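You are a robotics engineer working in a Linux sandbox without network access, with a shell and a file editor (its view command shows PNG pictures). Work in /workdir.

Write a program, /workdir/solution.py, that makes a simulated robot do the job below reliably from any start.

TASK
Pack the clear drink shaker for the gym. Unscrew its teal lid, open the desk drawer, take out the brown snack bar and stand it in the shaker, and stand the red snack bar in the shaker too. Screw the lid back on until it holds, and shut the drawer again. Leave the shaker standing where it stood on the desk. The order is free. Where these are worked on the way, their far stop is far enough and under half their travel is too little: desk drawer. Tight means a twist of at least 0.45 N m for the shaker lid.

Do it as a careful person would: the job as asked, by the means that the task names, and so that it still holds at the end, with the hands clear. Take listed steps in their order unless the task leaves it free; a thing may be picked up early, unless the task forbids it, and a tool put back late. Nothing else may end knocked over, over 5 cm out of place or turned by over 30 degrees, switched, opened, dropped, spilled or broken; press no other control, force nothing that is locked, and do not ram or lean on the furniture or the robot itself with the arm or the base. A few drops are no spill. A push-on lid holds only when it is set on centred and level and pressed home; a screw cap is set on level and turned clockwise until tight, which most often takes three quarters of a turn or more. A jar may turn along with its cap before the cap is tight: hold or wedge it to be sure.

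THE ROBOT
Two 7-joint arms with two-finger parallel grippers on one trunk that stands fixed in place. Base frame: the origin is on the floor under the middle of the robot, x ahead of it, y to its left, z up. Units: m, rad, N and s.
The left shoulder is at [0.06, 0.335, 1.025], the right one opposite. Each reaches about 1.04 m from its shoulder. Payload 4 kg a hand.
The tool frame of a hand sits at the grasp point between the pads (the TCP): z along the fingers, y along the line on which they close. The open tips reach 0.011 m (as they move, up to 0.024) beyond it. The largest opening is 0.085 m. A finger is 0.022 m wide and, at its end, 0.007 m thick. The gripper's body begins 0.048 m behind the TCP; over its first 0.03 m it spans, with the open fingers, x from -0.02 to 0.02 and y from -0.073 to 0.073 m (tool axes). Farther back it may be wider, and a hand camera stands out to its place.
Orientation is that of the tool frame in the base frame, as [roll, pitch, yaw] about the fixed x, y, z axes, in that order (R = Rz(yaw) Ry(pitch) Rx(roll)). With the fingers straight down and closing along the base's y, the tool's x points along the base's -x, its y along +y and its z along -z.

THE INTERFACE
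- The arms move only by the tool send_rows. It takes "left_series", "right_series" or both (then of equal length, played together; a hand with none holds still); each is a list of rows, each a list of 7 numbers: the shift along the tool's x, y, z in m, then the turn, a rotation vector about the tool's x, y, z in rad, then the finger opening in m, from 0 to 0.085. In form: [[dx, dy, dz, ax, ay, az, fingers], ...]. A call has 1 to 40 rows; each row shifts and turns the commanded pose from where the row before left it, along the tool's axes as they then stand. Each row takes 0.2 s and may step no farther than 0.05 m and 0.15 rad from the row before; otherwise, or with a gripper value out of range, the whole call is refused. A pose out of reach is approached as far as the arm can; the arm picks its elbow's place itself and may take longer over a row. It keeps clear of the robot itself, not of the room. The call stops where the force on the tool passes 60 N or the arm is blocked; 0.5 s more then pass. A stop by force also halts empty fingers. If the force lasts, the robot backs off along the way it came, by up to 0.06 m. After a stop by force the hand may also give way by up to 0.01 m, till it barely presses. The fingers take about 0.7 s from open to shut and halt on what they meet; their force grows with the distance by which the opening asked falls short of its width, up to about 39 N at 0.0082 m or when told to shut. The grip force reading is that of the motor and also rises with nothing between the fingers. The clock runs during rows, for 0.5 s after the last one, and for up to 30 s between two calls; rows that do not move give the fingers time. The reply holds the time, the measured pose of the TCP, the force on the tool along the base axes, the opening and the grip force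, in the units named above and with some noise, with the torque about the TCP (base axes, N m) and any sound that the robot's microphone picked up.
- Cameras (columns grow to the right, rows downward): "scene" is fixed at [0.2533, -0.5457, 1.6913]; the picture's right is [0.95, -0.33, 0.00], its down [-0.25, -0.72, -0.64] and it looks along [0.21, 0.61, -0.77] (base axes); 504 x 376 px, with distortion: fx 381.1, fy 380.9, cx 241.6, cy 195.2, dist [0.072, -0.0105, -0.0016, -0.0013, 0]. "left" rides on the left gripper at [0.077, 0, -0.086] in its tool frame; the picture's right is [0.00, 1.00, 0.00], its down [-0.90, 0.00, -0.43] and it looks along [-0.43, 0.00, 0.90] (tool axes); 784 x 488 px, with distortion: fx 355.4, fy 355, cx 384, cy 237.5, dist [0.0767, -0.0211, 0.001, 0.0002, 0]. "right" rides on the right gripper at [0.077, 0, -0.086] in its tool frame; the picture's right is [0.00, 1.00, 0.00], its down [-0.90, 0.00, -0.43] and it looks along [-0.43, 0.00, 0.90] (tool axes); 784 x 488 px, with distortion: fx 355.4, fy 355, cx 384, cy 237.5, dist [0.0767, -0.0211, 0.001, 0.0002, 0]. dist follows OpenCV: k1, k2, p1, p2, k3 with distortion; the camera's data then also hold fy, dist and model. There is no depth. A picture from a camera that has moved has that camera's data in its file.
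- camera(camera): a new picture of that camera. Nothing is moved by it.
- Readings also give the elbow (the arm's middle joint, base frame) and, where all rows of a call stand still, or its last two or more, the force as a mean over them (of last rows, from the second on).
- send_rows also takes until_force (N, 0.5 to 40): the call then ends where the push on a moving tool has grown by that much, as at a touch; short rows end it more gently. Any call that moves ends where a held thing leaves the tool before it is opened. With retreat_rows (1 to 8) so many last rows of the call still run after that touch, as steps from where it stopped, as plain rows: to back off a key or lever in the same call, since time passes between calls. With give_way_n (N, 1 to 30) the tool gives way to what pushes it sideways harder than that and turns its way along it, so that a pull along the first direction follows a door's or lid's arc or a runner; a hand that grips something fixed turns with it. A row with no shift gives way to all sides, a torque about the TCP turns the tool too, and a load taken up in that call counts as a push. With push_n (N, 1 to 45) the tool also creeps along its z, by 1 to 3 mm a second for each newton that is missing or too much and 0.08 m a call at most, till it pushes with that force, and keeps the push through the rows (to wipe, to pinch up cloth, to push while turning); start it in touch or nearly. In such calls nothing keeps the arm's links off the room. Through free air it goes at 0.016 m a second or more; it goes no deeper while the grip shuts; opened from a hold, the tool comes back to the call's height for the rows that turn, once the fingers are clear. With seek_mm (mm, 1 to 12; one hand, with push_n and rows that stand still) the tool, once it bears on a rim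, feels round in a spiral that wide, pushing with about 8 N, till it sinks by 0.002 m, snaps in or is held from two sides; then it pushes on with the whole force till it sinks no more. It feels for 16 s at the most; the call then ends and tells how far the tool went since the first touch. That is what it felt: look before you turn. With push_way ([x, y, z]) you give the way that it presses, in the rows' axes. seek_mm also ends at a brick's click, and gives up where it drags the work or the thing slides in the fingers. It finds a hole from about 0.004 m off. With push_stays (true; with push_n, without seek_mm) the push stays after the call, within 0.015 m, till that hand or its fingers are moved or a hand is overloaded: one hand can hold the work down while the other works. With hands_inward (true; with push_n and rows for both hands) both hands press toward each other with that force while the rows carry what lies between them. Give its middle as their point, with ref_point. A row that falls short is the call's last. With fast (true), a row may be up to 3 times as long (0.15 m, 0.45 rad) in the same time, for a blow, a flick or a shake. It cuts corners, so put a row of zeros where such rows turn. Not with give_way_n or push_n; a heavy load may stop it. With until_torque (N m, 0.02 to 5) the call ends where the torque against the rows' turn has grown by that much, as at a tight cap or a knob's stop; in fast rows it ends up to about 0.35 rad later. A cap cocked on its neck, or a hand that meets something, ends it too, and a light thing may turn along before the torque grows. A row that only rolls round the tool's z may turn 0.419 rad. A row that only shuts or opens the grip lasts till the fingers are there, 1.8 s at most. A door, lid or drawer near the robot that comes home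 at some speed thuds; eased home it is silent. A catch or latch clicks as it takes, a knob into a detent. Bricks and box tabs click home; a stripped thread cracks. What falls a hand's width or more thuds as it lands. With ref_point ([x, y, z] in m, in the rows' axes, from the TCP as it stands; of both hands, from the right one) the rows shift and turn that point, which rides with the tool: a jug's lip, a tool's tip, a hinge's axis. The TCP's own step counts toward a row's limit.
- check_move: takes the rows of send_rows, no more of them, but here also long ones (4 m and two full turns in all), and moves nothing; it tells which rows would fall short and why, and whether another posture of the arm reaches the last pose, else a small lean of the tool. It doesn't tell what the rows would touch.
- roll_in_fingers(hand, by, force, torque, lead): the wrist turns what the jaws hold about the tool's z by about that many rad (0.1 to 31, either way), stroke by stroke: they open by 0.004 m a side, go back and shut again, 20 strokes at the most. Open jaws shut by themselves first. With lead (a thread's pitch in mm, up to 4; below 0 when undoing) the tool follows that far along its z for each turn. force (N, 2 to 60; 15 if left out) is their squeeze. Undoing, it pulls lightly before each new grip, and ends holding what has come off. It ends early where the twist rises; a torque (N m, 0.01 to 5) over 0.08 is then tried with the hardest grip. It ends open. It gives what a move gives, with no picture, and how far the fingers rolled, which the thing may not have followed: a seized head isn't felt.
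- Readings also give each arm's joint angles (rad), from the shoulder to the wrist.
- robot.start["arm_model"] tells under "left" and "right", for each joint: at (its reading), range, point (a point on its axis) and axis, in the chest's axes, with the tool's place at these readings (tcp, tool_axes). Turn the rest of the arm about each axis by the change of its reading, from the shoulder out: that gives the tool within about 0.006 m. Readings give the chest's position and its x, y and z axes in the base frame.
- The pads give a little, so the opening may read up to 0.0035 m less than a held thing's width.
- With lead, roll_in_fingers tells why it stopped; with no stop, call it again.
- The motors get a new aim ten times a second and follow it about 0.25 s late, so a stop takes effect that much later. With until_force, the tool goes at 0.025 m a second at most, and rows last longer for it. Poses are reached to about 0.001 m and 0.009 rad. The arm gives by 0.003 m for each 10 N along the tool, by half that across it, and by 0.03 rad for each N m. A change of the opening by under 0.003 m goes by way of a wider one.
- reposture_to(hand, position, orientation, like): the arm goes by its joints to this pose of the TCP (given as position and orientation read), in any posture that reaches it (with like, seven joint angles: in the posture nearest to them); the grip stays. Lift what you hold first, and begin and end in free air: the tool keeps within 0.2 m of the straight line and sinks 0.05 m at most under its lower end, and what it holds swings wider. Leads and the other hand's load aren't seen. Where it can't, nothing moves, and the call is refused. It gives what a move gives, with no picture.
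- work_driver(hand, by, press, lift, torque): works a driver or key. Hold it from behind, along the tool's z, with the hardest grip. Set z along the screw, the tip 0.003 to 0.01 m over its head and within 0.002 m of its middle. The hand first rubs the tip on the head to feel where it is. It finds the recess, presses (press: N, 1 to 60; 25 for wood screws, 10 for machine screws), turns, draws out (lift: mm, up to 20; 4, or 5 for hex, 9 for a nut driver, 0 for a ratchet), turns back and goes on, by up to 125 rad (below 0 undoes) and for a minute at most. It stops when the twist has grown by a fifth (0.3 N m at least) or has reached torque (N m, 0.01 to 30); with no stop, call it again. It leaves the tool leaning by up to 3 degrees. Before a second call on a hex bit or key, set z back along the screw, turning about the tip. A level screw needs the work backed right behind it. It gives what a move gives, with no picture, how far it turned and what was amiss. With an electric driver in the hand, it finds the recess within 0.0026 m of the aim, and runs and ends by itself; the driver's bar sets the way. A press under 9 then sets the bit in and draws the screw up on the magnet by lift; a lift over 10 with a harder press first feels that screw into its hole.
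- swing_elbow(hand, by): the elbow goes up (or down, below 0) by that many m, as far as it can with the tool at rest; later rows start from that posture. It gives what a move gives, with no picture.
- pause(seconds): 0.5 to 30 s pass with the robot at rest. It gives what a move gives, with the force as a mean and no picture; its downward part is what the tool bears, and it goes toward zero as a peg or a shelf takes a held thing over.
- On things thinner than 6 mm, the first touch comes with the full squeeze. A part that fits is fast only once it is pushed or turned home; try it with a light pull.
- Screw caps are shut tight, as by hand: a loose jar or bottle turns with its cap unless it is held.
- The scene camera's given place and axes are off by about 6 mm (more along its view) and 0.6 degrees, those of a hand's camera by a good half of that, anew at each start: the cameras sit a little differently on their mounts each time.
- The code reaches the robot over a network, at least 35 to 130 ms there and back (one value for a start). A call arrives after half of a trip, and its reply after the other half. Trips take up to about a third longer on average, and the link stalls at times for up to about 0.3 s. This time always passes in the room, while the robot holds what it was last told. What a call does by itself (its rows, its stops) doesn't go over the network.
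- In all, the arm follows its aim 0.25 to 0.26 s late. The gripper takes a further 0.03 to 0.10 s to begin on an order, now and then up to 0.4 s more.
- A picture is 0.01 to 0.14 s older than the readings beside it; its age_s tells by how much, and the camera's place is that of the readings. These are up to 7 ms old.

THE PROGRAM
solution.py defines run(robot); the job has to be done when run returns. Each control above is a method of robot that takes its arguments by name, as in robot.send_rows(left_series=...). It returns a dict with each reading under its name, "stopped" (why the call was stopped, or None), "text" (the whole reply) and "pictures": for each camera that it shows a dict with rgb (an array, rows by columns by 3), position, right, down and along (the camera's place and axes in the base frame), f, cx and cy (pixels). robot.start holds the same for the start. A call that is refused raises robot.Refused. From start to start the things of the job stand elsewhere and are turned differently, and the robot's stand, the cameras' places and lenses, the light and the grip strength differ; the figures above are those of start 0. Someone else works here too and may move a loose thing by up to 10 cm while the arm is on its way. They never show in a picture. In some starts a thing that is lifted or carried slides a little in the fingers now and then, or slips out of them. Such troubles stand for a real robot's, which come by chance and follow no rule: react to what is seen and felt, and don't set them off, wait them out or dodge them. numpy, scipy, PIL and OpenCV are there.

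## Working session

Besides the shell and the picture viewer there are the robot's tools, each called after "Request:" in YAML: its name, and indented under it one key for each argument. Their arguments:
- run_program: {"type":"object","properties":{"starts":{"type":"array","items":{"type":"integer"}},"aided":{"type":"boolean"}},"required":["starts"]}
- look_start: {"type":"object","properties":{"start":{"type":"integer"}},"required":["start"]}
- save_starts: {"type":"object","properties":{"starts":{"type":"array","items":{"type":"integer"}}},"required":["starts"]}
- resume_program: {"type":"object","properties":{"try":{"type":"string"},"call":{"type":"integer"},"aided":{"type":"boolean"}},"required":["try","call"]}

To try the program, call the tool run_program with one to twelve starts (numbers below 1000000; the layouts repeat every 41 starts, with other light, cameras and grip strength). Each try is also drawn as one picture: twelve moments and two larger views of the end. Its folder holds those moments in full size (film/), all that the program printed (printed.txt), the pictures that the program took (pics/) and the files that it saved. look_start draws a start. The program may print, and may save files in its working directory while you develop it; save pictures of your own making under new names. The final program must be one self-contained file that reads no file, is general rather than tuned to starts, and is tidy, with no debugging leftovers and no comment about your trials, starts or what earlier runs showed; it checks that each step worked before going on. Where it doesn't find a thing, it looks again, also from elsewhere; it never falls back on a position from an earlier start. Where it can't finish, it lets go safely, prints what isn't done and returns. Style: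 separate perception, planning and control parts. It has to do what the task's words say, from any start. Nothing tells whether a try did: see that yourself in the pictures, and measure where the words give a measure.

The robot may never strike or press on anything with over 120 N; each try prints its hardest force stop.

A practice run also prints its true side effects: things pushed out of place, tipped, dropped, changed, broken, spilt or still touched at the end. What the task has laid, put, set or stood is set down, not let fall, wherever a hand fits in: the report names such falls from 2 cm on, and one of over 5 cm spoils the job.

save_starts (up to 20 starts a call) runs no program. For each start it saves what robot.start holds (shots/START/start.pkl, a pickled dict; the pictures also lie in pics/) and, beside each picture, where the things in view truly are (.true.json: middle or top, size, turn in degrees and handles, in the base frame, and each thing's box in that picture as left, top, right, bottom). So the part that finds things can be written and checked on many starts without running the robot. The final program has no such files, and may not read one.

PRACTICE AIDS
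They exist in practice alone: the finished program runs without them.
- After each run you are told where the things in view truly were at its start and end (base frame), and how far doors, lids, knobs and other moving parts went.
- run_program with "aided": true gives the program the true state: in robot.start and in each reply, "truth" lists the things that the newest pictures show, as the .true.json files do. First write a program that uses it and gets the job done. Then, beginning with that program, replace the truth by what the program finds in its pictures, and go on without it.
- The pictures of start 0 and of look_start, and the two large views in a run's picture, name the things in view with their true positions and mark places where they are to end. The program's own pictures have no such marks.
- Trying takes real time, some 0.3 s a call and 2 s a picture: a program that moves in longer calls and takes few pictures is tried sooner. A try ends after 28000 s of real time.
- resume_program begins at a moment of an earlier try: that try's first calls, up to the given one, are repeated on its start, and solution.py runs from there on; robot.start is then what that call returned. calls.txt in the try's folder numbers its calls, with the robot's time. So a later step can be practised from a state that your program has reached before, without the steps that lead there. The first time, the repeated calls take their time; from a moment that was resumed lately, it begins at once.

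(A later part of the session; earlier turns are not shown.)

```bash
cd /workdir; sed -n 330,700p src/e_job.py
```

```text
            arm.glide(shifted(arm.command, 0.003 * inward))
            self.room.pulled -= 0.003
        elif stopped and abs(self.room.pulled - goal) < 0.012:
            self.room.pulled = goal
        arm.fingers(opening)
        if by_handle:
            arm.glide(backed(arm.command, 0.025))
            self.withdraw(arm, -0.03 * arm.command[:3, 2])
        else:
            arm.glide(shifted(arm.command, 0.06 * UP))
        if not kept or abs(self.room.pulled - goal) > 0.03:
            raise Trouble("the drawer did not follow the hand")

    def note_drawer_front(self, arm):
        """The fingertips touch the drawer's front: this tells where the desk is, or how far out the drawer."""
        front = carry(inverse(self.room.desk) @ arm.tool, tip_corners(arm.width))[:, 0].max()
        error = front - (DRAWER_FRONT - self.room.pulled)
        if self.room.pulled == 0 and abs(error) < 0.025:
            self.room.desk = self.room.desk @ pose([error, 0, 0])
        elif abs(error) < 0.03:
            self.room.pulled -= error

    def open_drawer(self):
        if self.room.pulled < HANDLE_RANGE - 0.025:
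            self.slide_drawer(HANDLE_RANGE, by_handle=True)
        self.slide_drawer(drawer_reach(self.room.desk), by_handle=False, to_stop=True)

    def shut_drawer(self):
        if self.room.pulled > HANDLE_RANGE + 0.025:
            self.slide_drawer(HANDLE_RANGE, by_handle=False)
        if self.room.pulled > 0.004:
            self.slide_drawer(0.0, by_handle=True, to_stop=True)
        if self.room.pulled > 0.008:
            raise Trouble("the drawer stands ajar")

    # ---------------------------------------------------------------- shaker

    def shaker_plan(self, arms):
        """The arm, the route and the end postures for a grip on the shaker from which it can be tipped, or None."""
        options = []
        for arm in arms:
            line = self.shaker[:3, 3] - arm.chain.shoulder
            routes, prices = [], []
            for slant, azimuth in itertools.product(deg(np.arange(-60, 61, 12)), deg([15, 60])):
                grip = shaker_grip(self.shaker, heading(line) + slant)
                work = pose([0.62, 0.05, 0.9], aim(-arm.side * azimuth, deg(87)))
                routes.append([shifted(backed(grip, 0.16), 0.06 * UP), shifted(backed(grip, 0.075), 0.012 * UP), grip,
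                               *lifted(grip), work, work @ spin(z=arm.side * TIP)])
                prices.append(0.3 * abs(slant) + 15 * max(0.0, np.linalg.norm(line) - 0.92))
            cost, first, last = arm.planner.rank(routes, prices, arm.joints, finger_balls(WIDE), ignore=("shaker",))
            options.append((cost.min(), arm, routes[cost.argmin()][:3], first[cost.argmin()], last[cost.argmin()]))
        cost, *choice = min(options, key=lambda option: option[0])
        return choice if np.isfinite(cost) else None

    def take_shaker(self, arms):
        """Grip the shaker from the side with one of the arms and lift it."""
        for _ in range(5):
            plan = self.shaker_plan(arms)
            if plan is None:
                raise Trouble("no hand reaches the shaker")
            arm, route, posture, working = plan
            gripping = arm.planner.follow(np.array([route]), posture[None], arm.extra(), margin=-1.0)[1][0]
            self.lane = posture, gripping
            self.stand_by(arm.other, working)
            arm.spread()
            arm.travel(posture)
            seen, shift = self.close_in(arm, self.shaker, route, ignore=("shaker",),
                                        find=lambda views, near: find_shaker(views, self.room.desk, self.capped, near))
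            if seen is not None:
                self.note_shaker(seen)
            if shift is not None and self.grip_shaker(arm, shift @ route[-1]):
                return arm
            self.withdraw(arm, 0.02 * UP - 0.05 * arm.command[:3, 2])
            if seen is None:
                self.locate_shaker()
        raise Trouble("the shaker could not be gripped")

    def grip_shaker(self, arm, grip):
        """Slide the fingers round the shaker, close them and lift; where that fails, back out."""
        start = arm.command
        arm.feel(grip, step=0.005, until_force=4)
        seen, _ = shaker_in_fingers(arm.view(), self.shaker, held=False)
        if seen is not None:
            self.note_shaker(pose([*seen[:2, 3], DESK_TOP]))
        offset = carry(inverse(arm.tool), carry(self.shaker, SHAKER_WAIST * UP))
        if seen is not None and 0.003 < abs(offset[2]) < 0.02:
            arm.feel(backed(arm.command, -offset[2]), step=0.005, until_force=4)
            offset = carry(inverse(arm.tool), carry(self.shaker, SHAKER_WAIST * UP))
        if abs(offset[2]) > 0.007 or not 0.074 < arm.fingers(0) < 0.083:
            arm.fingers(WIDE)
            arm.glide(start, step=0.008)
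            return False
        self.shaker, self.taken = shifted(self.shaker, -offset[1] * arm.tool[:3, 1]), heading(arm.tool[:3, 2])
        self.home = self.shaker if self.home is None else self.home
        arm.hold("shaker", self.shaker, shaker_balls())
        arm.glide(*lifted(arm.command), step=0.008)
        return True

    def present(self, holder, tips, routes, prices, extra):
        """Carry the shaker to where the other hand can work on it, and bring that hand there.

        Gives that hand's route, and whether the lid is seen on the neck. A shaker that has slid far is gripped anew.
        """
        def sits_at(frame):
            seen, lid_seen = self.watch_shaker(holder)
            return seen and np.less(gap(holder.tool @ holder.held, frame), (0.022, 0.13)).all(), lid_seen

        poses = work_poses(holder.side, tips)
        for _ in range(3):
            legs = np.array([[holder.tool, work @ spin(z=-holder.side * tip), work]
                             for work, tip in zip(poses, itertools.cycle(tips))])
            costs, ends = holder.planner.follow(legs, np.tile(holder.joints, (len(legs), 1)), holder.extra(),
                                                holder.other.balls() + [0, 0, 0, 0.015])
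            costs += [3 * over_desk(self.room.desk, work[:3, 3]) for work in poses]
            shakers = np.array(poses) @ holder.held
            number, route, posture = best_meeting(holder, costs, ends, lambda k: routes(shakers[k]), prices, extra)
            holder.glide(*legs[number, 1:], angle=0.07)
            steady, capped = sits_at(shakers[number])
            if steady:
                holder.other.travel(posture)
                steady, capped = sits_at(shakers[number])
            if steady:
                return holder.tool @ holder.held @ inverse(shakers[number]) @ route, capped
            self.return_shaker(holder)
            self.take_shaker([holder])
        raise Trouble("the shaker keeps shifting in the fingers")

    def return_shaker(self, arm):
        """Set the shaker down where it stood; where the arm cannot get there, where it was last taken from."""
        self.stand_by(arm.other, arm.joints)
        arm.glide(pose(arm.command[:3, 3], aim(heading(arm.command[:3, 2]), deg(87))), angle=0.07)
        spare = 0.0 if self.watch_shaker(arm)[0] else 0.05
        ahead = heading(inverse(arm.held)[:3, 2])
        downs = [place @ spin(z=self.taken + slant - ahead) @ inverse(arm.held)
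                 for place in (self.home, self.shaker) for slant in deg([0, 12, -12, 24, -24])]
        down = next((down for down in downs[:5] if arm.can_follow(*lifted(down)[::-1], margin=0.0, berth=0.02)), None)
        if down is None:
            self.park(arm.other)
            down = next((down for down in downs if arm.can_follow(*lifted(down)[::-1], margin=0.0)), downs[5])
        low, high = (shifted(place, spare * UP) for place in lifted(down))
        arm.glide(high, angle=0.07)
        arm.feel(low, until_force=5)
        for _ in range(3):
            touched = arm.feel(shifted(down, -0.025 * UP), step=0.004, until_force=4)
            frame = arm.tool @ arm.held
            if touched and frame[2, 3] < DESK_TOP + 0.004:
                break
            self.watch_shaker(arm)
        if not touched:
            raise Trouble("the shaker found no ground")
        arm.release()
        self.note_shaker(pose([*frame[:2, 3], DESK_TOP]))
        arm.glide(backed(arm.command, 0.06), step=0.008)
        self.withdraw(arm, 0.05 * UP - 0.08 * arm.command[:3, 2], 0.05 * UP)

    def check_shaker(self):
        """See that the shaker stands where it stood, and set it there anew where it seems not to."""
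        self.locate_shaker()
        if self.home is not None and gap(self.shaker, self.home)[0] > 0.03:
            self.return_shaker(self.take_shaker(self.arms))
            if gap(self.shaker, self.home)[0] > 0.03:
                raise Trouble("the shaker stands off its place")

    # ---------------------------------------------------------------- lid

    @staticmethod
    def twisting_routes(shaker):
        """Ways to come down on the lid and turn it a stroke clockwise."""
        lid = shaker @ pose([0, 0, LID_TOP - LID_HEIGHT])
        grips = [lid_grip(lid, azimuth) for azimuth in deg(np.arange(0, 360, 60))]
        return [[backed(grip, 0.06), grip, grip @ spin(z=STROKE / 2), grip @ spin(z=STROKE)] for grip in grips]

    def grip_lid(self, arm, grip):
        arm.feel(grip, until_force=6)
        if not 0.071 < arm.fingers(0) < 0.08:
            arm.fingers(WIDE)
            arm.glide(backed(arm.command, 0.05))
            raise Trouble("the fingers missed the lid")

    def unscrew(self, arm, route):
        """Turn the lid anticlockwise, stroke by stroke, till it lifts; it is left on the neck, the hand above it."""
        above, end, middle, start = route
        arm.glide(above, backed(middle, 0.06), backed(start, 0.06), angle=0.14)
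        for stroke in range(5):
            self.grip_lid(arm, start)
            rise = 0.0016 * (stroke + 1) if stroke < 2 else 0.003
            arm.glide(backed(middle, rise - 0.0008), backed(end, rise), angle=0.14)
            free = stroke > 0 and not arm.feel(backed(arm.command, 0.012), step=0.003, until_force=6)
            if free:
                arm.feel(backed(arm.command, -0.016), step=0.003, until_force=3)
            arm.fingers(WIDE)
            if free:
                return arm.glide(backed(arm.command, 0.06))
            start = backed(route[3], rise)
            arm.glide(backed(middle, rise), start, angle=0.14)
        raise Trouble("the lid does not come off")

    def free_spots(self, depths=(-0.098, -0.02)):
        """Free places on the desk, and their prices."""
        spots = carry(self.room.desk, [(x, y, DESK_TOP) for x in depths for y in np.arange(-0.42, 0.34, 0.06)])
        crowd = [self.shaker[:3, 3]] + [balls[:, :3].mean(0) for balls in self.room.things.values()
                                        if balls[0, 2] > DESK_TOP]
        lanes = np.array([point + share * unit((arm.chain.shoulder - point) * [1, 1, 0])
                          for point in crowd for arm in self.arms for share in (0.06, 0.12, 0.18)])
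        near, lane = (np.linalg.norm((spots[:, None] - points)[..., :2], axis=2).min(1) for points in (crowd, lanes))
        prices = 12 * np.clip(0.22 - near, 0, None) + 12 * np.clip(0.14 - lane, 0, None)
        return spots[near > 0.125], prices[near > 0.125]

    def lift_lid(self, arm, lid):
        """Lift the loose lid off the neck, with the fingers as slanted as the reach to the desk will need."""
        spots, prices = self.free_spots()
        outward = heading(carry(inverse(lid), arm.chain.shoulder)) + np.pi
        options = []
        for tilt, roll in itertools.product(deg([0, 30, 48, 62]), (0, np.pi)):
            downs = [lid_grip(pose(spot), heading(spot - arm.chain.shoulder), tilt, roll) for spot in spots]
            laying = arm.planner.rank([[shifted(down, 0.05 * UP), down] for down in downs], prices, arm.joints,
                                      finger_balls(WIDE), margin=0.002)[0].min()
            grips = [lid_grip(lid, outward + slant, tilt, roll) for slant in deg([0, 35, -35, 70, -70])]
            routes = [[backed(grip, 0.06), grip, shifted(grip, 0.04 * lid[:3, 2])] for grip in grips]
            cost, first, _ = arm.planner.rank(routes, np.zeros(len(routes)), arm.joints, finger_balls(WIDE),
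                                              arm.other.balls(bare=True), margin=0.002)
            options.append((laying + cost.min() + 0.5 * tilt, routes[cost.argmin()], first[cost.argmin()]))
        cost, (before, grip, raised), posture = min(options, key=lambda option: option[0])
        if not np.isfinite(cost):
            raise Trouble("there is no place for the lid")
        arm.travel(posture)
        arm.glide(before)
        self.grip_lid(arm, grip)
        arm.hold("lid", lid, lid_balls())
        if arm.feel(raised, step=0.004, until_force=8):
            arm.release()
            arm.glide(backed(arm.command, 0.06))
            raise Trouble("the lid is still caught on the neck")
        self.capped = self.lid_fell = False

    def uncap(self):
        if self.lid_fell and not self.capped:
            self.locate_lid()
        if not self.capped:
            return
        holder = self.take_shaker(self.arms)
        worker = holder.other
        worker.spread()
        route, _ = self.present(holder, (0.0,), self.twisting_routes, np.zeros(6), finger_balls(WIDE))
        self.unscrew(worker, route)
        self.lift_lid(worker, holder.tool @ holder.held @ pose([0, 0, LID_TOP - LID_HEIGHT + 0.003]))
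        self.let_go()

    def take_lid(self):
        """Lift the lid off the desk with an arm whose partner reaches the shaker."""
        if self.lid is None:
            self.locate_lid()
        for _ in range(5):
            arms = [arm for arm in self.arms if self.shaker_plan([arm.other])]
            ways = list(itertools.product(deg(np.arange(-90, 136, 15)), deg([0, 30, 48, 62]), (0, np.pi)))
            grips = [lid_grip(self.lid, *way) for way in ways]
            routes = [[backed(grip, 0.07), grip, shifted(grip, 0.04 * UP)] for grip in grips]
            choice = arms and best_route(arms, routes, [tilt for _, tilt, _ in ways], WIDE, ("lid",), 0.002)
            if not choice:
                raise Trouble("no hand reaches the lid")
            arm, number, posture = choice
            self.park(arm.other)
            arm.spread()
            arm.travel(posture)
            seen, shift = self.close_in(arm, self.lid, routes[number][:2], ignore=("lid",),
                                        find=lambda views, near: find_lid(views, self.room.desk, near))
            if seen is None:
                self.locate_lid()
                continue
            self.note_lid(seen)
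            if shift is not None:
                upturned = self.lid_fell and self.lid_is_hollow(arm)
                self.grip_lid(arm, shift @ grips[number])
                seen = shifted(seen, -carry(inverse(arm.tool), seen[:3, 3])[1] * arm.tool[:3, 1])
                arm.hold("lid", seen @ pose(LID_HEIGHT * UP) @ spin(x=np.pi) if upturned else seen, lid_balls())
                arm.glide(shifted(arm.command, 0.04 * UP), step=0.008)
                self.lid, self.lid_fell = None, False
                if not upturned:
                    return arm
                self.turn_over(arm, max(deg(30), ways[number][1]))
        raise Trouble("the lid could not be gripped")

    def lid_is_hollow(self, arm):
        """Feel with the shut fingertips whether the lid lies with its open side up."""
        start, over = arm.command, fingertip_at(self.lid[:3, 3] + 0.035 * UP, arm.command[:3, :3])
        arm.fingers(0)
        arm.glide(over)
        touched = arm.feel(shifted(over, -0.025 * UP), step=0.003, until_force=3)
        arm.glide(over, start)
        arm.spread()
        return not touched

    def turn_over(self, giver, tilt):
        """The other hand takes the upturned lid from its closed side, and lays it down the right way up."""
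        taker, across = giver.other, heading(inverse(giver.held)[:3, 1])
        self.meet(giver, giver.held, [lid_grip(pose(), across + half, tilt) for half in (0, np.pi)], WIDE)
        self.grip_lid(taker, taker.command)
        taker.hold("lid", giver.tool @ giver.held, lid_balls())
        giver.release()
        giver.glide(backed(giver.command, 0.06), step=0.01)
        self.let_go()

    def seat_lid(self, arm):
        """Lower the lid on to the neck; where it bears on the rim, feel for the neck, and then look whether it sits."""
        holder, miss = arm.other, np.zeros(3)

        def height():
            return (inverse(holder.tool @ holder.held) @ arm.tool @ arm.held)[2, 3] - (LID_TOP - LID_HEIGHT)

        for _ in range(4):
            shaker = holder.tool @ holder.held
            lid, axis = inverse(shaker) @ arm.command @ arm.held, shaker[:3, 2]
            neck = shifted(shaker, miss + (LID_TOP - LID_HEIGHT) * axis)
            seated = neck @ spin(z=heading(lid[:3, 0])) @ inverse(arm.held)
            arm.glide(shifted(seated, 0.028 * axis))
            free = arm.wrench()
            arm.feel(shifted(seated, -0.008 * axis), step=0.002, until_force=3)
            if height() > 0.009:
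                way = (arm.tool[:3, :3].T @ -axis).tolist()
                force, torque = arm.wrench(push_n=3, push_way=way) - free
                contact = np.cross(axis, torque + np.cross(arm.tool[:3, 3] - carry(shaker, SHAKER_RIM * UP), force))
                arm.wrench(push_n=5, seek_mm=5, push_way=way)
                miss = 0.5 * miss + 0.003 * unit(contact + 1e-9)
            if all(self.watch_shaker(holder)) and height() < 0.009:
                return
            arm.glide(shifted(arm.command, 0.02 * axis), step=0.008)
        raise Trouble("the lid does not find the neck")

    def screw_tight(self, arm, route):
        """Turn the lid clockwise, stroke by stroke, till it meets its stop or the pads slip under a firm twist."""
        _, start, middle, end = route
        firm, tight = 0, False
        for _ in range(6):
            self.grip_lid(arm, start)
            stiff = firm or arm.feel(middle, end @ spin(z=-0.3), step=0.02, angle=0.14, push_n=5, until_torque=0.35)
            self.wound += gap(start, arm.tool)[1]
            for _ in range(min(24, int(gap(arm.tool, end)[1] / 0.025)) if stiff else 0):
                arm.feel(arm.command @ spin(z=0.025), angle=0.013)
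                twist = -arm.read("wrist_torque") @ arm.tool[:3, 2]
                firm += twist > FIRM_TWIST
                tight = twist > FULL_TWIST or firm >= 20
                LOG["twist"] = LOG.get("twist", []) + [round(twist, 2)]
                if tight:
                    break
            arm.fingers(WIDE)
            if tight:
                return arm.glide(backed(arm.command, 0.06))
            arm.glide(middle, start, angle=0.14)
        arm.glide(backed(arm.command, 0.06))
        raise Trouble("the lid does not get tight")

    def put_lid_on(self):
        """Seat the lid on the neck; gives the arm that then holds the shaker."""
        worker = self.take_lid()
        holder = self.take_shaker([worker.other])

        def routes(shaker):
            grips = [shaker @ pose([0, 0, LID_TOP - LID_HEIGHT + 0.003]) @ spin(z=angle) @ inverse(worker.held)
                     for angle in deg(np.arange(0, 360, 45))]
            return [[shifted(grip, 0.04 * shaker[:3, 2]), grip, backed(grip, 0.06)] for grip in grips]

        self.present(holder, (0.0,), routes, np.zeros(8), finger_balls(WIDE))
        self.seat_lid(worker)
        worker.release()
        self.capped, self.wound = True, 0.0
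        worker.glide(backed(worker.command, 0.06))
        self.park(worker)
        return holder

    def cap(self):
        holder = self.take_shaker(self.arms) if self.capped else self.put_lid_on()
```

```bash
cd /workdir; sed -n 700,980p src/e_job.py
```

```text
        holder = self.take_shaker(self.arms) if self.capped else self.put_lid_on()
        worker = holder.other
        worker.spread()
        route, sits = self.present(holder, (0.0,), self.twisting_routes, np.zeros(6), finger_balls(WIDE))
        if sits:
            worker.glide(route[0])
            self.screw_tight(worker, route)
        if sits and self.wound < np.pi / 2:
            self.unscrew(worker, route)
        if not sits or self.wound < np.pi / 2:
            self.capped, self.lid_fell = False, True
            self.lift_lid(worker, holder.tool @ holder.held @ pose([0, 0, LID_TOP - LID_HEIGHT + 0.007]))
            raise Trouble("the lid sat askew on the neck")
        self.return_shaker(holder)

    # ---------------------------------------------------------------- bars

    def bar_plan(self, name, surface, blocked):
        """The best grip on a bar: arm, opening, the bar's frame, route and posture; or None.

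        After grips that were blocked it asks for more room, and prefers one unlike them.
        """
        options = []
        for opening, skews, leans, margin in BAR_GRIPS:
            frames, grips, prices = zip(*bar_grips(self.room, self.bars[name], surface, opening, skews, leans, blocked))
            routes = [[backed(grip, 0.08 if surface == DESK_TOP else 0.13), backed(grip, 0.06), grip] for grip in grips]
            choice = best_route(self.arms, routes, prices, opening, (name,), margin + 0.003 * min(2, len(blocked)))
            if choice:
                arm, k, posture = choice
                options.append((prices[k], (arm, opening, frames[k], routes[k][1:], posture)))
                if prices[k] < 2.5:
                    break
        return min(options, key=lambda option: option[0], default=(0, None))[1]

    def take_bar(self, name):
        """Lift a bar by a grip across its width."""
        self.locate_bar(name)
        blocked = []
        for _ in range(8):
            surface = DRAWER_FLOOR if self.bars[name][2, 3] < DRAWER_RIM else DESK_TOP
            self.park(*self.arms)
            plan = self.bar_plan(name, surface, blocked)
            if plan is None:
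                self.drag_bar(name)
                self.locate_bar(name)
                continue
            arm, opening, bar, route, posture = plan
            arm.fingers(opening)
            arm.travel(posture)
            seen, shift = self.close_in(arm, bar, route, ignore=(name,),
                                        find=lambda views, near: find_bar(views, self.room, name, surface, near, True))
            if seen is not None:
                self.note_bar(name, seen)
            if shift is not None and self.grip_bar(arm, name, shift @ route[-1], blocked):
                return arm
            arm.spread(opening)
            arm.glide(backed(arm.command, 0.06))
            if seen is None or shift is not None:
                self.locate_bar(name)
        raise Trouble(f"the {name} could not be gripped")

    def grip_bar(self, arm, name, grip, blocked):
        """Close on a bar and lift it. A hand that is again stopped just short takes the bar to lie on something."""
        rise = 0.0
        if arm.feel(grip, until_force=6):
            blocked.append(grip)
            arm.glide(backed(arm.command, 0.003))
            rise = arm.tool[2, 3] - grip[2, 3]
            if len(blocked) < 2 or rise > 0.016:
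                return False
        if BAR_THICK - 0.004 < arm.fingers(0) < BAR_WIDTH + 0.003:
            self.lift_bar(arm, name, shifted(self.bars[name], rise * UP))
        elif arm.width < 0.001:
            self.room.decoys.append(self.bars[name])
        return arm.thing == name

    def lift_bar(self, arm, name, bar):
        """Note how the closing fingers have centred and turned the bar, and lift it clear."""
        across = arm.tool[:3, 1] * np.sign(arm.tool[:3, 1] @ bar[:3, 1])
        pads = carry(arm.tool, [0, 0, 0.014])
        along = unit(np.cross(across, UP))
        middle = pads + ((bar[:3, 3] - pads) @ bar[:3, 0]) * along
        frame = pose([*middle[:2], bar[2, 3]], np.column_stack([along, across, np.cross(along, across)]))
        if arm.width < (BAR_THICK + BAR_WIDTH) / 2:
            frame = shifted(frame @ spin(x=np.pi / 2), (BAR_WIDTH - BAR_THICK) / 2 * UP)
        arm.hold(name, frame, bar_balls())
        arm.glide(shifted(backed(arm.command, 0.02), 0.006 * UP), step=0.008)
        for _ in range(20):
            if placed(arm.tool, arm.load)[:, 2].min() > DESK_TOP + 0.05:
                break
            if not self.withdraw(arm, 0.04 * UP, -0.04 * arm.command[:3, 2], margin=0.014):
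                arm.glide(arm.planner.step_up(arm.command, arm.joints, arm.extra()), step=0.008)

    def drag_bar(self, name):
        """Draw a bar that no grip reaches to a better place, under the shut fingertips."""
        shifts = drag_shifts(self.room, name, self.bars[name])[:12]
        for margin, shift in itertools.product((-0.001, -0.008), shifts):
            routes, prices = drag_routes(self.room.desk, self.bars[name], shift)
            choice = best_route(self.arms, routes, prices, 0.0, (name,), margin)
            if choice:
                break
        else:
            raise Trouble(f"no hand reaches the {name}")
        arm, number, posture = choice
        before, above, end, after, _ = routes[number]
        arm.fingers(0)
        arm.travel(posture)
        arm.glide(before)
        if not arm.feel(above, until_force=4):
            arm.feel(shifted(above, -0.012 * UP), step=0.003, until_force=3)
            arm.feel(shifted(end, (arm.command[2, 3] - above[2, 3] + 0.004) * UP), step=0.004, push_n=4,
                     push_way=(end[:3, :3].T @ -UP).tolist())
            arm.feel(after, until_force=6)
        arm.glide(backed(arm.command, 0.05))
        self.withdraw(arm, -0.05 * arm.command[:3, 2])

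    def meet(self, giver, held, grips, opening):
        """Bring the other hand's open fingers round what a hand holds, to one of some grips in that thing's frame."""
        taker = giver.other
        ways = list(itertools.product(meeting_places(self.room.desk, self.shaker), -taker.side * deg([20, 45, 70, 95]),
                                      deg([45, 70, 87]), deg(np.arange(0, 360, 45))))
        things = [pose(place, aim(*angles) @ grips[0][:3, :3].T) for (place, _), *angles in ways]
        prices = [price + 1.5 * abs(aim(*angles)[2, 0]) for (_, price), *angles in ways]
        costs, postures, _ = giver.planner.rank([[give, backed(give, 0.06)] for give in things @ inverse(held)],
                                                prices, giver.joints, giver.extra(), taker.balls())
        number, route, posture = best_meeting(
            giver, costs, postures, lambda k: [[backed(grip, 0.075), grip] for grip in things[k] @ grips],
            np.zeros(len(grips)), finger_balls(opening))
        giver.travel(postures[number])
        taker.spread(opening)
        taker.travel(posture)
        before, grip = giver.tool @ held @ inverse(things[number]) @ route
        taker.glide(before)
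        taker.feel(grip, until_force=6)

    def hand_over(self, giver):
        """The other hand takes the bar end-on by the thin fin at its free end."""
        taker, name = giver.other, giver.thing
        held = giver.held if giver.width > 0.012 else giver.held @ spin(z=np.pi)
        self.meet(giver, held, [fin_grip(0.032) @ spin(z=flip) for flip in (0, np.pi)], 0.08)
        try:
            self.feel_for_fin(taker)
        except Slipped:
            if taker.opening > 0 or taker.width < 0.0015:
                raise
        taker.hold(name, taker.tool @ inverse(fin_grip(BAR_FIN if taker.width < 0.006 else 0.032)), bar_balls())
        giver.release(0.06)
        giver.glide(backed(giver.command, 0.06), step=0.01)
        if taker.width >= 0.006:
            raise Trouble(f"the {taker.hand} hand has caught the {name} by its body")
        return taker

    @staticmethod
    def feel_for_fin(arm):
        """Close on the end of the bar that the other hand holds, ever farther out, till only its fin is between."""
        thick = False
        for _ in range(9):
            width = arm.fingers(0)
            if thick and 0.0015 < width < 0.006:
                return
            thick = thick or width >= 0.006
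            arm.fingers(0.035 if width > 0.0015 else 0.08)
            arm.feel(backed(arm.command, 0.005 if width >= 0.006 else -0.008), until_force=6)
        arm.glide(backed(arm.command, 0.075))
        raise Trouble(f"the {arm.hand} hand did not get hold of the {arm.other.thing}")

    def pack(self, name):
        """Stand a bar in the shaker."""
        if name in self.packed:
            return
        self.uncap()
        worker = self.hand_over(self.take_bar(name))
        if worker is self.tipper or not self.shaker_plan([worker.other]):
            self.park(worker.other)
            worker = self.hand_over(worker)
        self.park(worker.other)
        holder = self.take_shaker([worker.other])
        height = 0.011 if self.packed else -0.006
        route, _ = self.present(holder, (TIP,), lambda shaker: [slide_in(shaker, height, flip) for flip in (1, -1)],
                                np.zeros(2), finger_balls(0))
        worker.glide(route[0])
        seen = bar_in_fingers(worker.view(), worker.tool, worker.tool @ worker.held)
        if seen is not None:
            route = route @ worker.held @ inverse(seen) @ worker.tool
            worker.hold(name, seen, bar_balls())
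            worker.glide(route[0])
        if not worker.feel(route[1], until_force=6):
            worker.feel(route[2], until_force=12)
        if np.linalg.norm(worker.tool[:3, 3] - route[-1][:3, 3]) > 0.02:
            worker.glide(route[0], step=0.01)
            raise Trouble(f"the {name} does not go into the shaker")
        worker.release(0.011)
        worker.glide(backed(worker.command, 0.08), step=0.008)
        if worker.fingers(0) > 0.0015:
            worker.hold(name, worker.tool @ inverse(fin_grip(BAR_FIN)), bar_balls())
            raise Trouble(f"the {name} has stayed in the fingers")
        self.packed.append(name)
        self.tipper = holder
        self.return_shaker(holder)

    # ---------------------------------------------------------------- the whole

    def put_down(self, arm):
        """Lay the lid or a bar on a free place of the desk."""
        name = arm.thing
        pitches, flips = ((0.0,), (0.0,)) if name == "lid" else ((0.0, 0.45, -0.45), (0.0, np.pi))
        frames, prices = [], []
        spots = zip(*self.free_spots((-0.098, -0.02) if name == "lid" else (-0.05, 0.0)))
        for (spot, price), pitch in itertools.product(spots, pitches):
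            height = 0.0 if name == "lid" else max(BAR_THICK, BAR_LENGTH * abs(np.sin(pitch))) / 2
            frames += level_frames(arm.held, arm.chain.shoulder, spot + height * UP, pitch, flips)
            prices += [price + 4 * abs(pitch)] * (len(frames) - len(prices))
        routes = [[shifted(down, 0.05 * UP), down, backed(down, 0.05)] for down in np.array(frames) @ inverse(arm.held)]
        choice = best_route([arm], routes, prices, arm.width, margin=0.002)
        if choice is None:
            raise Trouble(f"there is no place to lay the {name}")
        _, number, posture = choice
        arm.travel(posture)
        arm.feel(shifted(routes[number][1], -0.01 * UP), step=0.004, until_force=3)
        place = (arm.tool @ arm.held)[:2, 3]
        arm.release(min(WIDE, arm.width + 0.02))
        if name == "lid":
            self.note_lid(pose([*place, DESK_TOP]))
        else:
            self.note_bar(name, frames[number])
        arm.glide(backed(arm.command, 0.05), step=0.01)

    def let_go(self):
        """Put down whatever is held, and park the arms."""
        for arm in self.arms:
            if arm.thing is None and arm.opening == 0:
                empty = arm.width < 0.0015
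                arm.fingers(min(WIDE, arm.width + 0.02))
                if not empty:
                    self.withdraw(arm, -0.05 * arm.command[:3, 2])
        for arm in self.arms:
            if arm.thing == "shaker":
                self.return_shaker(arm)
        for arm in self.arms:
            if arm.thing is not None:
                self.park(arm.other)
                self.put_down(arm)
        self.park(*self.arms)

    def succeeds(self, step, *arguments):
        try:
            step(*arguments)
        except (Trouble, ValueError, IndexError, cv2.error) as trouble:
            print(f"Trouble: {trouble}.")
            if isinstance(trouble, Slipped):
                self.note_fall(trouble.thing, trouble.frame)
            return False
        return True

    def attempt(self, step, *arguments):
        for _ in range(5):
            if self.succeeds(step, *arguments):
                return True
            if not self.succeeds(self.let_go):
                self.succeeds(self.let_go)
        return False

    def run(self):
        steps = [("open the drawer", self.open_drawer), ("unscrew the lid", self.uncap),
                 ("pack the red bar", self.pack, "red bar"), ("pack the brown bar", self.pack, "brown bar"),
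                 ("screw the lid on", self.cap), ("shut the drawer", self.shut_drawer),
                 ("leave the shaker in its place", self.check_shaker), ("clear the hands", self.let_go)]
        self.attempt(self.survey)
        undone = [words for words, *step in steps if self.shaker is None or not self.attempt(*step)]
        print("Not done: " + ", ".join(undone) + "." if undone else "All done.")


def run(robot):
    Job(robot).run()
```

```bash
cd /workdir/dev; cat dry2.py; cat dbar.py | head -80; cat sm2; cat hook.py
```

```text
"""kinematic dry run of the job on a layout; k>=41: things are moved at random"""
import os; os.environ['OMP_NUM_THREADS']=os.environ['OPENBLAS_NUM_THREADS']='1'
import sys,pickle,json,time,traceback; sys.path.insert(0,'/workdir/dev')
import core; from core import *
from wire import desk_of
from t3 import red
np.set_printoptions(precision=3,suppress=True,linewidth=200)
BROWN=json.load(open('/workdir/dev/brown.json'))
W={}
def shaker_of(k):
    for c in ('scene','left','right'):
        for t in json.load(open(f'/workdir/shots/{k}/pics/000_{c}.true.json'))['things']:
            if t['name']=='drink shaker': return pose([*t['centre'][:2],.78])
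class V:
    def hide_balls(s,b): pass
Arm.view=lambda a: V(); Job.scene_view=lambda j: V(); Eye.calibrate=lambda *a: None
core.find_desk=lambda v: W['desk']
core.find_shaker=lambda v,d,c,near=None: W['job'].shaker if W['job'].shaker is not None else W['shaker']
core.find_lid=lambda v,d,near=None: W['job'].lid
core.find_clutter=lambda *a: np.empty((0,3))
core.shaker_in_fingers=lambda v,g,held: (g,True)
core.bar_in_fingers=lambda v,t,b: b
def find_bar(v,room,name,surface,near=None,lenient=False):
    j=W['job']
    if name in j.bars:
        b=j.bars[name]
        if abs(b[2,3]-surface)>.05: return None
        return b@spin(z=np.pi) if near is not None and b[:3,0]@near[:3,0]<0 else b
    b=W[name]
    return W['desk']@pose([b[0]-room.pulled,b[1],.6565],turn([0,0,deg(b[2])])) if name=='brown bar' else b
core.find_bar=find_bar
def stack(): return [f.name for f in traceback.extract_stack() if hasattr(Job,f.name)]
def ctx(): return stack()[-1]
def setq(a,q):
    T=a.chain.frames(q[None])[0][0]; r=a.readings; h=a.hand
    r[h+'_joint angles']=q; r[h+'_position']=T[:3,3]; r[h+'_orientation']=Rotation.from_matrix(T[:3,:3]).as_euler('xyz')
NEAR={'unscrew','grip_lid','lift_lid','seat_lid','screw_tight','meet','hand_over','pack','put_lid_on','cap','turn_over'}
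def watch(a,qs,secs):
    c=ctx(); cen,r=arm_balls(a.chain,qs,a.extra()); j=W['job']
    o=(ball_distance(cen,a.other.balls(bare=c in NEAR))-r).min(1)
    if o.min()<(-.003 if c in NEAR else .015) and o.min()<min(o[0],o[-1] if c=='present' else 1)-.004: W['notes'].append(f'OTHER {c} {o.min():.3f}')
    st=stack(); ig=['drawer']*('slide_drawer' in st)+['shaker']*(c in('grip_shaker','return_shaker') or 'take_shaker' in st and c=='close_in')+['lid']*('take_lid' in st or c=='put_down')+list(BARS)*('take_bar' in st)
    d=(a.room.distance(cen,ig)-r).min(1)
    if c not in('slide_drawer','drag_bar') and d.min()<-.004 and d.min()<d[0]-.004 and not (c in('return_shaker','put_down') and d.argmin()==len(d)-1 and len(d)<5): W['notes'].append(f'ROOM {c} {d.min():.3f}')
    for b in (a,a.other):
        if b.thing:
            T=b.chain.frames(qs)[0] if b is a else b.tool[None]
            p=carry(inverse(j.room.desk),(T@b.held)[:,:3,3])
            desk=(p[:,0]>-.11)&(p[:,1]>-.52)&(p[:,1]<.44); drawer=~desk&(p[:,0]>DRAWER_FRONT-j.room.pulled+.04)&(abs(p[:,1])<.28)
            W['over'].setdefault(b.thing[-3:],np.zeros(3)); W['over'][b.thing[-3:]]+=secs*np.array([desk.mean(),drawer.mean(),(~desk&~drawer).mean()])
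def move(a,*route,step=.02):
    q=a.joints[None]; here=a.tool; qs=[q[0]]; secs=.7
    for g in route:
        l,s=gap(here,g); secs+=.2*max(l/step,s/.1)
        for sh in np.linspace(0,1,2+int(max(l/.03,s/.15)))[1:]: q,ok=a.chain.track(blend(here,g,sh)[None],q,4); qs.append(q[0])
        here=g
    watch(a,np.array(qs),secs); setq(a,q[0]); a.command=route[-1]
    if not ok[0]: W['notes'].append(f'short {ctx()} {np.round(gap(a.tool,route[-1]),3)}')
def feel(a,*route,step=.006,angle=0,**o):
    W['calls']+=1; c=ctx(); g=route[-1]; l=gap(a.tool,g)[0]; f=o.get('until_force'); back=None
    if c=='slide_drawer': back={5:.018,12:.025}.get(f)
    elif c in('return_shaker','set_down') and f==4: back=.025
    elif c=='unscrew' and f==3: back=.004
    elif c in('seat_lid','put_down') and f: back=.01
    elif c=='drag_bar' and f==3: back=.008
    elif c=='drag_bar' and 'push_n' in o:
        j=W['job']; n=W['name']; j.note_bar(n,shifted(j.bars[n],(carry(g,[0,0,.024])-carry(a.tool,[0,0,.024]))*[1,1,0])); W['notes'].append('drag')
    elif 'until_torque' in o: a.readings[a.hand+'_wrist_torque']=-1.1*a.tool[:3,2]; move(a,*route); return True
    move(a,*route[:-1],g if back is None else blend(a.tool,g,1-back/l),step=step); return back is not None
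def fingers(a,w):
    W['calls']+=1; a.opening=w
    if w==0:
        c=ctx(); w={'grip_shaker':.080,'grip_lid':.075,'take_bar':.0333,'grip_bar':.0333}.get(c,0)
        if c=='slide_drawer': w=.012 if a.width<.04 else .026
        if c=='hand_over':
            W['probe']=W.get('probe',0)+1; w=.02 if W['probe']%4 else .003
            if w<.01: W['notes']+=['ho%s'%carry(inverse(a.room.desk),a.tool[:3,3])[:2].round(2)]
    a.readings[a.hand+'_width']=w; watch(a,a.joints[None],1.3); return w
def call(a,name,**k):
    W['calls']+=1
    if name=='reposture_to':
        q=np.array(k['like']); watch(a,a.joints+np.linspace(0,1,9)[:,None]*(q-a.joints),2.3); setq(a,q)
    return {'stopped':None}
Arm.feel,Arm.fingers,Arm.call=feel,fingers,call
Job.note_drawer_front=lambda *a: None
_tb=Job.take_bar
def tb(s,name): W['name']=name; return _tb(s,name)
Job.take_bar=tb
def attempt(s,step,*a):
    try: step(*a); return True
    except Trouble as t:
        W['notes'].append(f'FAIL {step.__name__}{a or ""}: {t} @'+'/'.join(f.name for f in traceback.extract_tb(t.__traceback__)[1:])); raise SystemExit
Job.attempt=attempt
class Fake:
    def __init__(s,k): s.start=pickle.load(open(f'/workdir/shots/{k}/start.pkl','rb'))
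def dry(n):
    k=n%41; rng=np.random.default_rng(n)
    W.clear(); W.update({'desk':desk_of(k),'shaker':shaker_of(k),'red bar':red(k),'brown bar':BROWN.get(str(k),(0,-.15,30)),'calls':0,'notes':[],'over':{}})
    while n>=41:
        nm=('shaker','red bar')[rng.integers(2)]; ot=W['red bar' if nm=='shaker' else 'shaker']
        F=shifted(W[nm],rng.uniform(.03,.09)*level(rng.uniform(0,7))); p=carry(inverse(W['desk']),F[:3,3])
        if -.09<p[0]<.15 and -.4<p[1]<.4 and np.linalg.norm((F-ot)[:2,3])>.11 and min(np.linalg.norm(F[:2,3]-[.06,s]) for s in(.335,-.335))<.99: W[nm]=F; break
    t=time.time(); j=W['job']=Job(Fake(k)); core.print=lambda *a:None
    try: j.run()
    except SystemExit: pass
    print(n,W['calls'],'%.0fs'%(time.time()-t),*['%s:%s'%(a,'/'.join('%.0f'%x for x in b)) for a,b in W['over'].items()],*W['notes'],flush=True); return j
if __name__=='__main__':
    for k in sys.argv[1:]: dry(int(k))
"""dry: pick a bar at random places and hand it over"""
import sys,warnings; sys.path.insert(0,'/workdir/dev'); warnings.simplefilter('ignore')
from dry2 import *
_su=Planner.step_up
def su(p,t,q,x): W['notes'].append('%.0f'%(1000*p.clearance(q[None],x)[0])); return _su(p,t,q,x)
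Planner.step_up=su
def one(k,n):
    rng=np.random.default_rng(1000*k+n); b=np.array(BROWN.get(str(k),(0,-.15,30)),float)
    while n:
        c=b+[*(rng.uniform(.0,.1)*level(rng.uniform(0,7)))[:2],rng.uniform(-90,90)]; ends=c[:2]+np.outer([1,-1],.065*level(deg(c[2]))[:2])
        if abs(ends[:,1]).max()<.285 and ends[:,0].min()>-.115 and c[0]<.16: b=c; break
    W.clear(); W.update({'desk':desk_of(k),'shaker':shaker_of(k),'red bar':red(k),'brown bar':b,'calls':0,'notes':[],'over':{}})
    t=time.time(); j=W['job']=Job(Fake(k)); j.survey(); j.room.pulled=drawer_reach(j.room.desk)
    try: j.attempt(lambda: j.hand_over(j.take_bar('brown bar')))
    except SystemExit: pass
    print(k,n,'%.3f'%j.room.pulled,b.round(2),'%.0fs'%(time.time()-t),*[x for x in W['notes'] if x[:2]!='ho'],flush=True)
for k in sys.argv[2:]:
    for n in range(int(sys.argv[1])): one(int(k),n)
#!/bin/bash
# shorter summary: leaves out small slides
/workdir/dev/sm $1 ${2:-130} | grep -v -e '!! from' -e 'cpu ' | awk -F'[()]' '/SLID/{split($2,a," "); if (a[1]*a[1]+a[2]*a[2]+a[3]*a[3]<150) next} /find_bar.*close_in.*ERR/{split($2,a," "); if (a[1]*a[1]+4*a[2]*a[2]<220) next} {print}' | uniq
grep -h STROKE /workdir/runs/$1_start*/log.txt | awk '{printf "%s%s ", $2, ($3=="True"?"T|":"")}'; echo; grep -c HOVER /workdir/runs/$1_start*/log.txt | cut -d: -f2 | tr '\n' ' '

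import pickle, time, builtins, sys, traceback
_log=open('log.txt','a')
def print(*a,**k): builtins.print(*a,file=_log,flush=True)
np.set_printoptions(precision=4, suppress=True, linewidth=200)
LAST={'reply':{},'truth':None,'n':0,'t':time.process_time()}
TNAME={'red bar':'snack bar','brown bar':'snack bar','shaker':'drink shaker','lid':'shaker lid'}
def where(n=2):
    names=[f.name for f in traceback.extract_stack()[:-n] if hasattr(Job,f.name) and f.name not in('run','attempt','succeeds','view','__init__','park')]
    return '/'.join(names[-2:])
def mm(v): return '('+' '.join('%.1f'%(1000*x) for x in np.ravel(v))+')'
_call=Arm.call
def call(self,name,**k):
    LAST['n']+=1; dt=time.process_time()-LAST['t']
    if dt>6: print('   cpu %.0f s'%dt,where())
    real=getattr(self.robot,name)
    class R:
        Refused=self.robot.Refused
    def spy(**kk):
        r=real(**kk); LAST['truth']=r.get('truth'); LAST['reply']=r; return r
    rb=self.robot; self.robot=R; setattr(R,name,spy)
    try: r=_call(self,name,**k)
    except Trouble as t:
        if 'like' in k:
            q=self.joints+np.linspace(0,1,9)[:,None]*(np.array(k['like'])-self.joints); c,r=arm_balls(self.chain,q,np.empty((0,4))); tips=self.chain.frames(q)[0][:,:3,3]
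            print('   !! from',self.hand,self.joints.round(2),'to',np.round(k['like'],2),'other %.3f'%(ball_distance(c,self.other.balls(bare=True))-r).min(),'room %.3f'%(self.room.distance(c)-r).min(),'z',tips[[0,4,8],2].round(2),'xy',tips[8,:2].round(2))
        print(LAST['n'],'!!',where(),t,'|',(LAST['reply'].get('stopped') or '')[:150]); raise
    finally: self.robot=rb; LAST['t']=time.process_time()
    h=self.hand; snd=[x for x in r['text'].split('\n') if x.lower().startswith(('sound','heard','micro'))]
    rows=k.get(h+'_series'); still=rows and not np.any(np.array(rows)[:,:6])
    F=np.linalg.norm(self.read('force'))
    if r['stopped'] or snd or F>12 or (still and rows[0][6]==0) or VERBOSE and name!='camera' or 'until_torque' in k:
        print(LAST['n'],h[0],where(),mm(self.tool[:3,3]),'F',self.read('force'),'Mz %.2f'%(self.read('wrist_torque')@self.tool[:3,2]),'w %.1f'%(1000*self.width),(r['stopped'] or '').replace('stopped in row','row').replace('the force on the tool','F').replace(' hand)',')').split(' changed by')[0][:70],*snd)
    for a in (self,self.other):
        if a.thing and LAST['truth']:
            mid=(a.tool@a.held)@np.array([0,0,{'shaker':.084,'lid':.01}.get(a.thing,0),1])
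            c=[t for t in LAST['truth'] if t['name']==TNAME[a.thing]]
            if c:
                t=min(c,key=lambda t:np.linalg.norm(t['centre']-mid[:3])); e=a.tool[:3,:3].T@(t['centre']-mid[:3]); key=(a.hand,a.thing,a.held.tobytes())
                if np.linalg.norm(e)<.08 and (key not in LAST or np.linalg.norm(LAST[key]-e)>.0025):
                    print(LAST['n'],'  ','SLID' if key in LAST else 'held',a.hand[0],a.thing,mm(e),'tilt',t['tilt'],where(),'F',a.read('force'),a.other.read('force')); LAST[key]=e
    seen=LAST.setdefault('seen',{}); busy={TNAME[a.thing] for a in (self,self.other) if a.thing}
    if 'drink shaker' in busy: busy|={'shaker lid','snack bar'}
    for t in LAST['truth'] or []:
        nm=t['name']
        if nm=='snack bar':
            if abs(t['centre'][2]-.79)>.008: continue
        elif nm not in('drink shaker','shaker lid') or nm=='shaker lid' and t['centre'][2]>.82: continue
        if nm in busy: seen.pop(nm,None); continue
        if nm in seen and np.linalg.norm(np.subtract(t['centre'],seen[nm][0]))>.004: print(LAST['n'],'   MOVED',nm,mm(np.subtract(t['centre'],seen[nm][0])),'since',seen[nm][1],h[0],name,where(),'hand at %.2f'%np.linalg.norm(self.tool[:3,3]-t['centre']))
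        seen[nm]=(t['centre'],LAST['n'])
    for nm in busy: seen.pop(nm,None)
    return r
Arm.call=call
_picture=Arm.picture
def picture(self,camera=None):
    p=_picture(self,camera); f='v%03d_%s_%s'%(LAST['n'],camera or self.hand,where().replace('/','-'))
    cv2.imwrite(f+'.png',p['rgb'][:,:,::-1])
    j=LAST['job']
    pickle.dump(dict(picture={k:v for k,v in p.items() if k!='rgb'},truth=LAST['truth'],tool=self.tool,width=self.width,other=self.other.balls(),own=self.balls(),thing=self.thing,held=self.held,
        other_tool=self.other.tool,other_thing=self.other.thing,other_held=self.other.held,desk=j.room.desk,pulled=j.room.pulled,capped=j.capped,packed=list(j.packed)),open(f+'.pkl','wb'))
    return p
Arm.picture=picture
_attempt=Job.attempt
def attempt(self,step,*a):
    LAST['job']=self
    pass; print('==',step.__name__,*a,'call',LAST['n'],'t',self.arms[0].readings['clock'])
    ok=_attempt(self,step,*a)
    if not ok and STOP: raise SystemExit
    return ok
Job.attempt=attempt
def tget(name,near):
    c=[t for t in LAST['truth'] or [] if t['name']==name]
    return min(c,key=lambda t:np.linalg.norm(np.subtract(t['centre'],near)),default=None)
def spied(fn,name,key,h):
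    def f(*a,**k):
        out=fn(*a,**k); F=out[0] if isinstance(out,tuple) else out; info=LOG.get(key)
        if key=='bar': info=sorted([o[0] for o in info])[::-1][:2]
        t=F is not None and name and tget(name,F[:3,3]); e=''
        if t:
            E=carry(F,[0,0,h])-t['centre']; e=mm(E)
            if key=='bar': e=mm(E@F[:3,:3])+' %.0f deg'%np.degrees(wrap(heading(F[:3,0])-deg(t['yaw']),np.pi))
            if np.linalg.norm(E)>(.006 if 'close_in' in where() or key=='held' else .025): e+=' ERR'
        print(LAST['n'],'  see',fn.__name__,where(),'None' if F is None else e or mm(F[:3,3]),np.round(info,2),out[1] if isinstance(out,tuple) else '')
        return out
    return f
find_shaker=spied(find_shaker,'drink shaker','shaker',.084); shaker_in_fingers=spied(shaker_in_fingers,'drink shaker','held',.084)
find_lid=spied(find_lid,'shaker lid','lid',.0085); find_bar=spied(find_bar,'snack bar','bar',0); find_desk=spied(find_desk,None,'desk',0)
_bif=bar_in_fingers
def bar_in_fingers(*a):
    F=_bif(*a); t=F is not None and tget('snack bar',F[:3,3])
    print(LAST['n'],'  see fin',np.round(LOG['fin'],2),mm((F[:3,3]-t['centre'])@a[1][:3,:3]) if t else 'ERR'); return F
_feel=Arm.feel
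def feel(self,*r,**k):
    a=self.tool
    if k.get('step')==0.002:
        s,l=tget('drink shaker',a[:3,3]),tget('shaker lid',a[:3,3])
        if s and l: print('   HOVER lid-shaker',mm(np.subtract(l['centre'],s['centre'])),'tilt',s['tilt'],l['tilt'],'lid err',mm((a@self.held)[:2,3]-l['centre'][:2]))
    out=_feel(self,*r,**k)
    if 'until_torque' in k: print('   STROKE %.2f'%gap(a,self.tool)[1],out)
    return out
Arm.feel=feel
_st=Job.screw_tight
def screw_tight(self,*a):
    LOG['twist']=[]
    try: return _st(self,*a)
    finally: print('   TWIST',' '.join('%.2f'%x for x in LOG['twist']),'wound %.2f'%self.wound)
Job.screw_tight=screw_tight
_sb=Job.stand_by
def stand_by(self,arm,*a):
    _sb(self,arm,*a)
    if arm.thing: print(LAST['n'],'   STAND',arm.hand[0],arm.thing,'%.1f'%LOG['stand'],mm(carry(inverse(self.room.desk),(arm.tool@arm.held)[:3,3])))
Job.stand_by=stand_by
_bp=Job.bar_plan
def bar_plan(self,*a):
    P=_bp(self,*a); print(LAST['n'],'   PLAN',a[0],len(a[2]),P and (P[0].hand[0],P[1],'lean %.0f'%np.degrees(np.arcsin(P[3][-1][2,1])),'tilt %.0f'%np.degrees(np.arccos(-P[3][-1][2,2])))); return P
Job.bar_plan=bar_plan
VERBOSE=False; STOP=False
_run=run
def run(robot):
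    try: _run(robot)
    except SystemExit: pass
    except Exception: print(traceback.format_exc())
```

```bash
cd /workdir/dev; cat tbar.py; cat tb2.py; cat fd3.py; nproc
```

```text
from data import *
from wire import desk_of
def room_of(d):
    room=Room(); room.desk=desk_of(d['start']%41); room.pulled=d['pulled']; ts=truth(d,'drink shaker'); tl=truth(d,'shaker lid')
    if ts: room.things['shaker']=placed(pose([*ts['centre'][:2],.78]),shaker_balls())
    if tl and tl['centre'][2]<.8: room.things['lid']=placed(pose(tl['centre']),lid_balls())
    return room
if __name__=='__main__':
  name,pat=sys.argv[1:3]; runs=sys.argv[3] if len(sys.argv)>3 else '0[1-9]*'; sf=.78 if name!='brown' else .646; name=name.replace('desk',''); rows=[]; ims=[]
  for f in files(pat,runs):
    d=rec(f)
    if d['cam']=='scene' or sf<.7 and d['pulled']<.1: continue
    t=truth(d,'snack bar',lambda t:abs(t['centre'][2]-sf-.01)<.01); v=view_of(d); v.hide_balls(d['other']); room=room_of(d)
    if t and sf>.7 and (name=='brown')!=('red bar' in d['packed']): continue
    T=t and pose(t['centre'],turn([0,0,deg(t['yaw'])])); near=T@pose([.006,.004,0]) if t and 'close_in' in f else None
    if 'close_in' in f and (t is None or np.linalg.norm(T[:3,3]-d['tool'][:3,3])>.13): continue
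    b=find_bar([v],room,name+' bar',sf,near); o=LOG['bar']; p=surface_plan(v,room,sf,near); vis=0
    if t: c=p.covered(carry(T,BAR_BODY)); vis=(c*p.clear).sum()/max(1,c.sum())
    o=[x for x in o if (x[3]<.2)==(name=='red')]; good=[x for x in o if t and np.linalg.norm(x[1][:3,3]-T[:3,3])<.07]; bad=[x for x in o if not any(x is g for g in good)]
    g=max(good,key=lambda x:x[0],default=None); w=max(bad,key=lambda x:x[0],default=None)
    E=inverse(T)@g[1] if g else None
    r=[vis,g[0] if g else 0,g[2] if g else 0,g[3] if g else 0,*(E[:2,3]*1000 if g else(0,0)),np.degrees(wrap(heading(E[:3,0]),np.pi)) if g else 0,w[0] if w else 0,w[2] if w else 0,w[3] if w else 0]; rows.append(r)
    lim=(8,4,5) if near is not None else (25,20,20)
    if vis>.7 and (r[1]<(1.4 if name=='red' else 2.0) or (np.abs(r[4:7])>lim).any()) or r[7]>1.5:
        print(d['tag'],np.round(r,2)); im=(p.rgb*(.5+.5*p.clear[...,None])).astype(np.uint8).copy()
        for x in o: cv2.polylines(im,[cv2.convexHull(p.project(carry(x[1],BAR_BODY)).astype(np.int32))],True,(0,255,255),1)
        rel=(red_relief if name=='red' else brown_relief)(p); ims.append(np.hstack([im,np.dstack([rel*220]*3)]))
  r=np.array(rows); m=r[r[:,0]>.7]; print(len(r),len(m),'score',np.percentile(m[:,1],[0,10,50]).round(2),'hue',np.percentile(m[:,3],[0,50,100]).round(2),'err sd',m[:,4:7].std(0).round(1),'false',np.percentile(r[:,7],[50,90,100]).round(2))
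  if ims: save(ims[:12],3 if len(ims)>4 else 2)
from tbar import *
# re-run find_bar on all saved views; prints error statistics
import multiprocessing as mp
def one(f):
    d=rec(f)
    if d['cam']=='scene' or not d['truth']: return None
    name='brown bar' if 'red bar' in d['packed'] else 'red bar'; sf=.646 if name[0]=='b' else .78
    if 'drawer_views' in f and sf>.7 or 'overview' in f and sf<.7 or sf<.7 and d['pulled']<.1: return None
    t=truth(d,'snack bar',lambda t:abs(t['centre'][2]-sf-.0105)<.004); v=view_of(d); v.hide_balls(d['other']); room=room_of(d)
    T=t and pose(t['centre'],turn([0,0,deg(t['yaw'])])); close='close_in' in f
    if close and (t is None or np.linalg.norm(T[:3,3]-d['tool'][:3,3])>.19): return None
    rng=np.random.default_rng(int(d['tag'].split('_')[2])); near=T@pose([*rng.normal(0,.005,2),0])@spin(z=rng.normal(0,.07)) if close else None
    b=find_bar([v],room,name,sf,near,close); o=LOG["bar"]; vis=0
    if t: p=surface_plan(v,room,sf,near); c=p.covered(carry(T,BAR_BODY)); vis=(c*p.clear).sum()/max(1,c.sum())
    E=inverse(T)@b if t and b is not None else None
    e=[*(E[:2,3]*1000),np.degrees(wrap(heading(E[:3,0]),np.pi))] if E is not None else [np.nan]*3 if b is None else [999]*3
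    return d['tag'],[name[0]=='b',close,vis,max([x[0] for x in o],default=0),*e]
if __name__=='__main__':
    cv2.setNumThreads(1)
    fs=[f for pat in('take_bar-close_in','drawer_views*','desk_views*') for f in files(pat,sys.argv[1] if len(sys.argv)>1 else '0[23]*')]
    R=[r for r in mp.Pool(2).map(one,fs,8) if r]; pickle.dump(R,open('/tmp/tb2.pkl','wb')); A=np.array([r[1] for r in R],float)
    for br in(0,1):
        for cl in(0,1):
            k=(A[:,0]==br)&(A[:,1]==cl); m=A[k]; e=np.abs(m[:,4:]); lim=(13,7,9) if cl else (30,20,25); bad=(e>lim).any(1)
            print('brown' if br else 'red','close' if cl else 'far',len(m),'missed',int((np.isnan(e[:,0])&(m[:,2]>(.3 if cl else .6))).sum()),'of',int((m[:,2]>.6).sum()),'bad',bad.sum(),'p50',np.nanpercentile(e,50,axis=0).round(1),'p90',np.nanpercentile(e,90,axis=0).round(1))
            if len(sys.argv)>2:
                for i in np.flatnonzero(k)[bad][:int(sys.argv[2])]: print('   ',R[i][0],A[i,2:].round(1))
from tbar import *
S=[s for s in pickle.load(open('set054.pkl','rb')) if s['vis']>.6 and s['kind']==sys.argv[1] and s['name'][0]=='b' and s['down'] and s['dist']<.62]
ims=[]
for s in S[::max(1,len(S)//24)][:24]:
    d=rec(s['file']); p=surface_plan(view_of(d),room_of(d),.78 if s['kind']=='desk' else .646,s['T']); c=np.s_[60:-60,60:-60]; R,G,B=np.moveaxis(p.rgb[c],-1,0)
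    ims+=[p.rgb[c],(G+5)/(R+10)*500-130]
save(ims,8)
2
```

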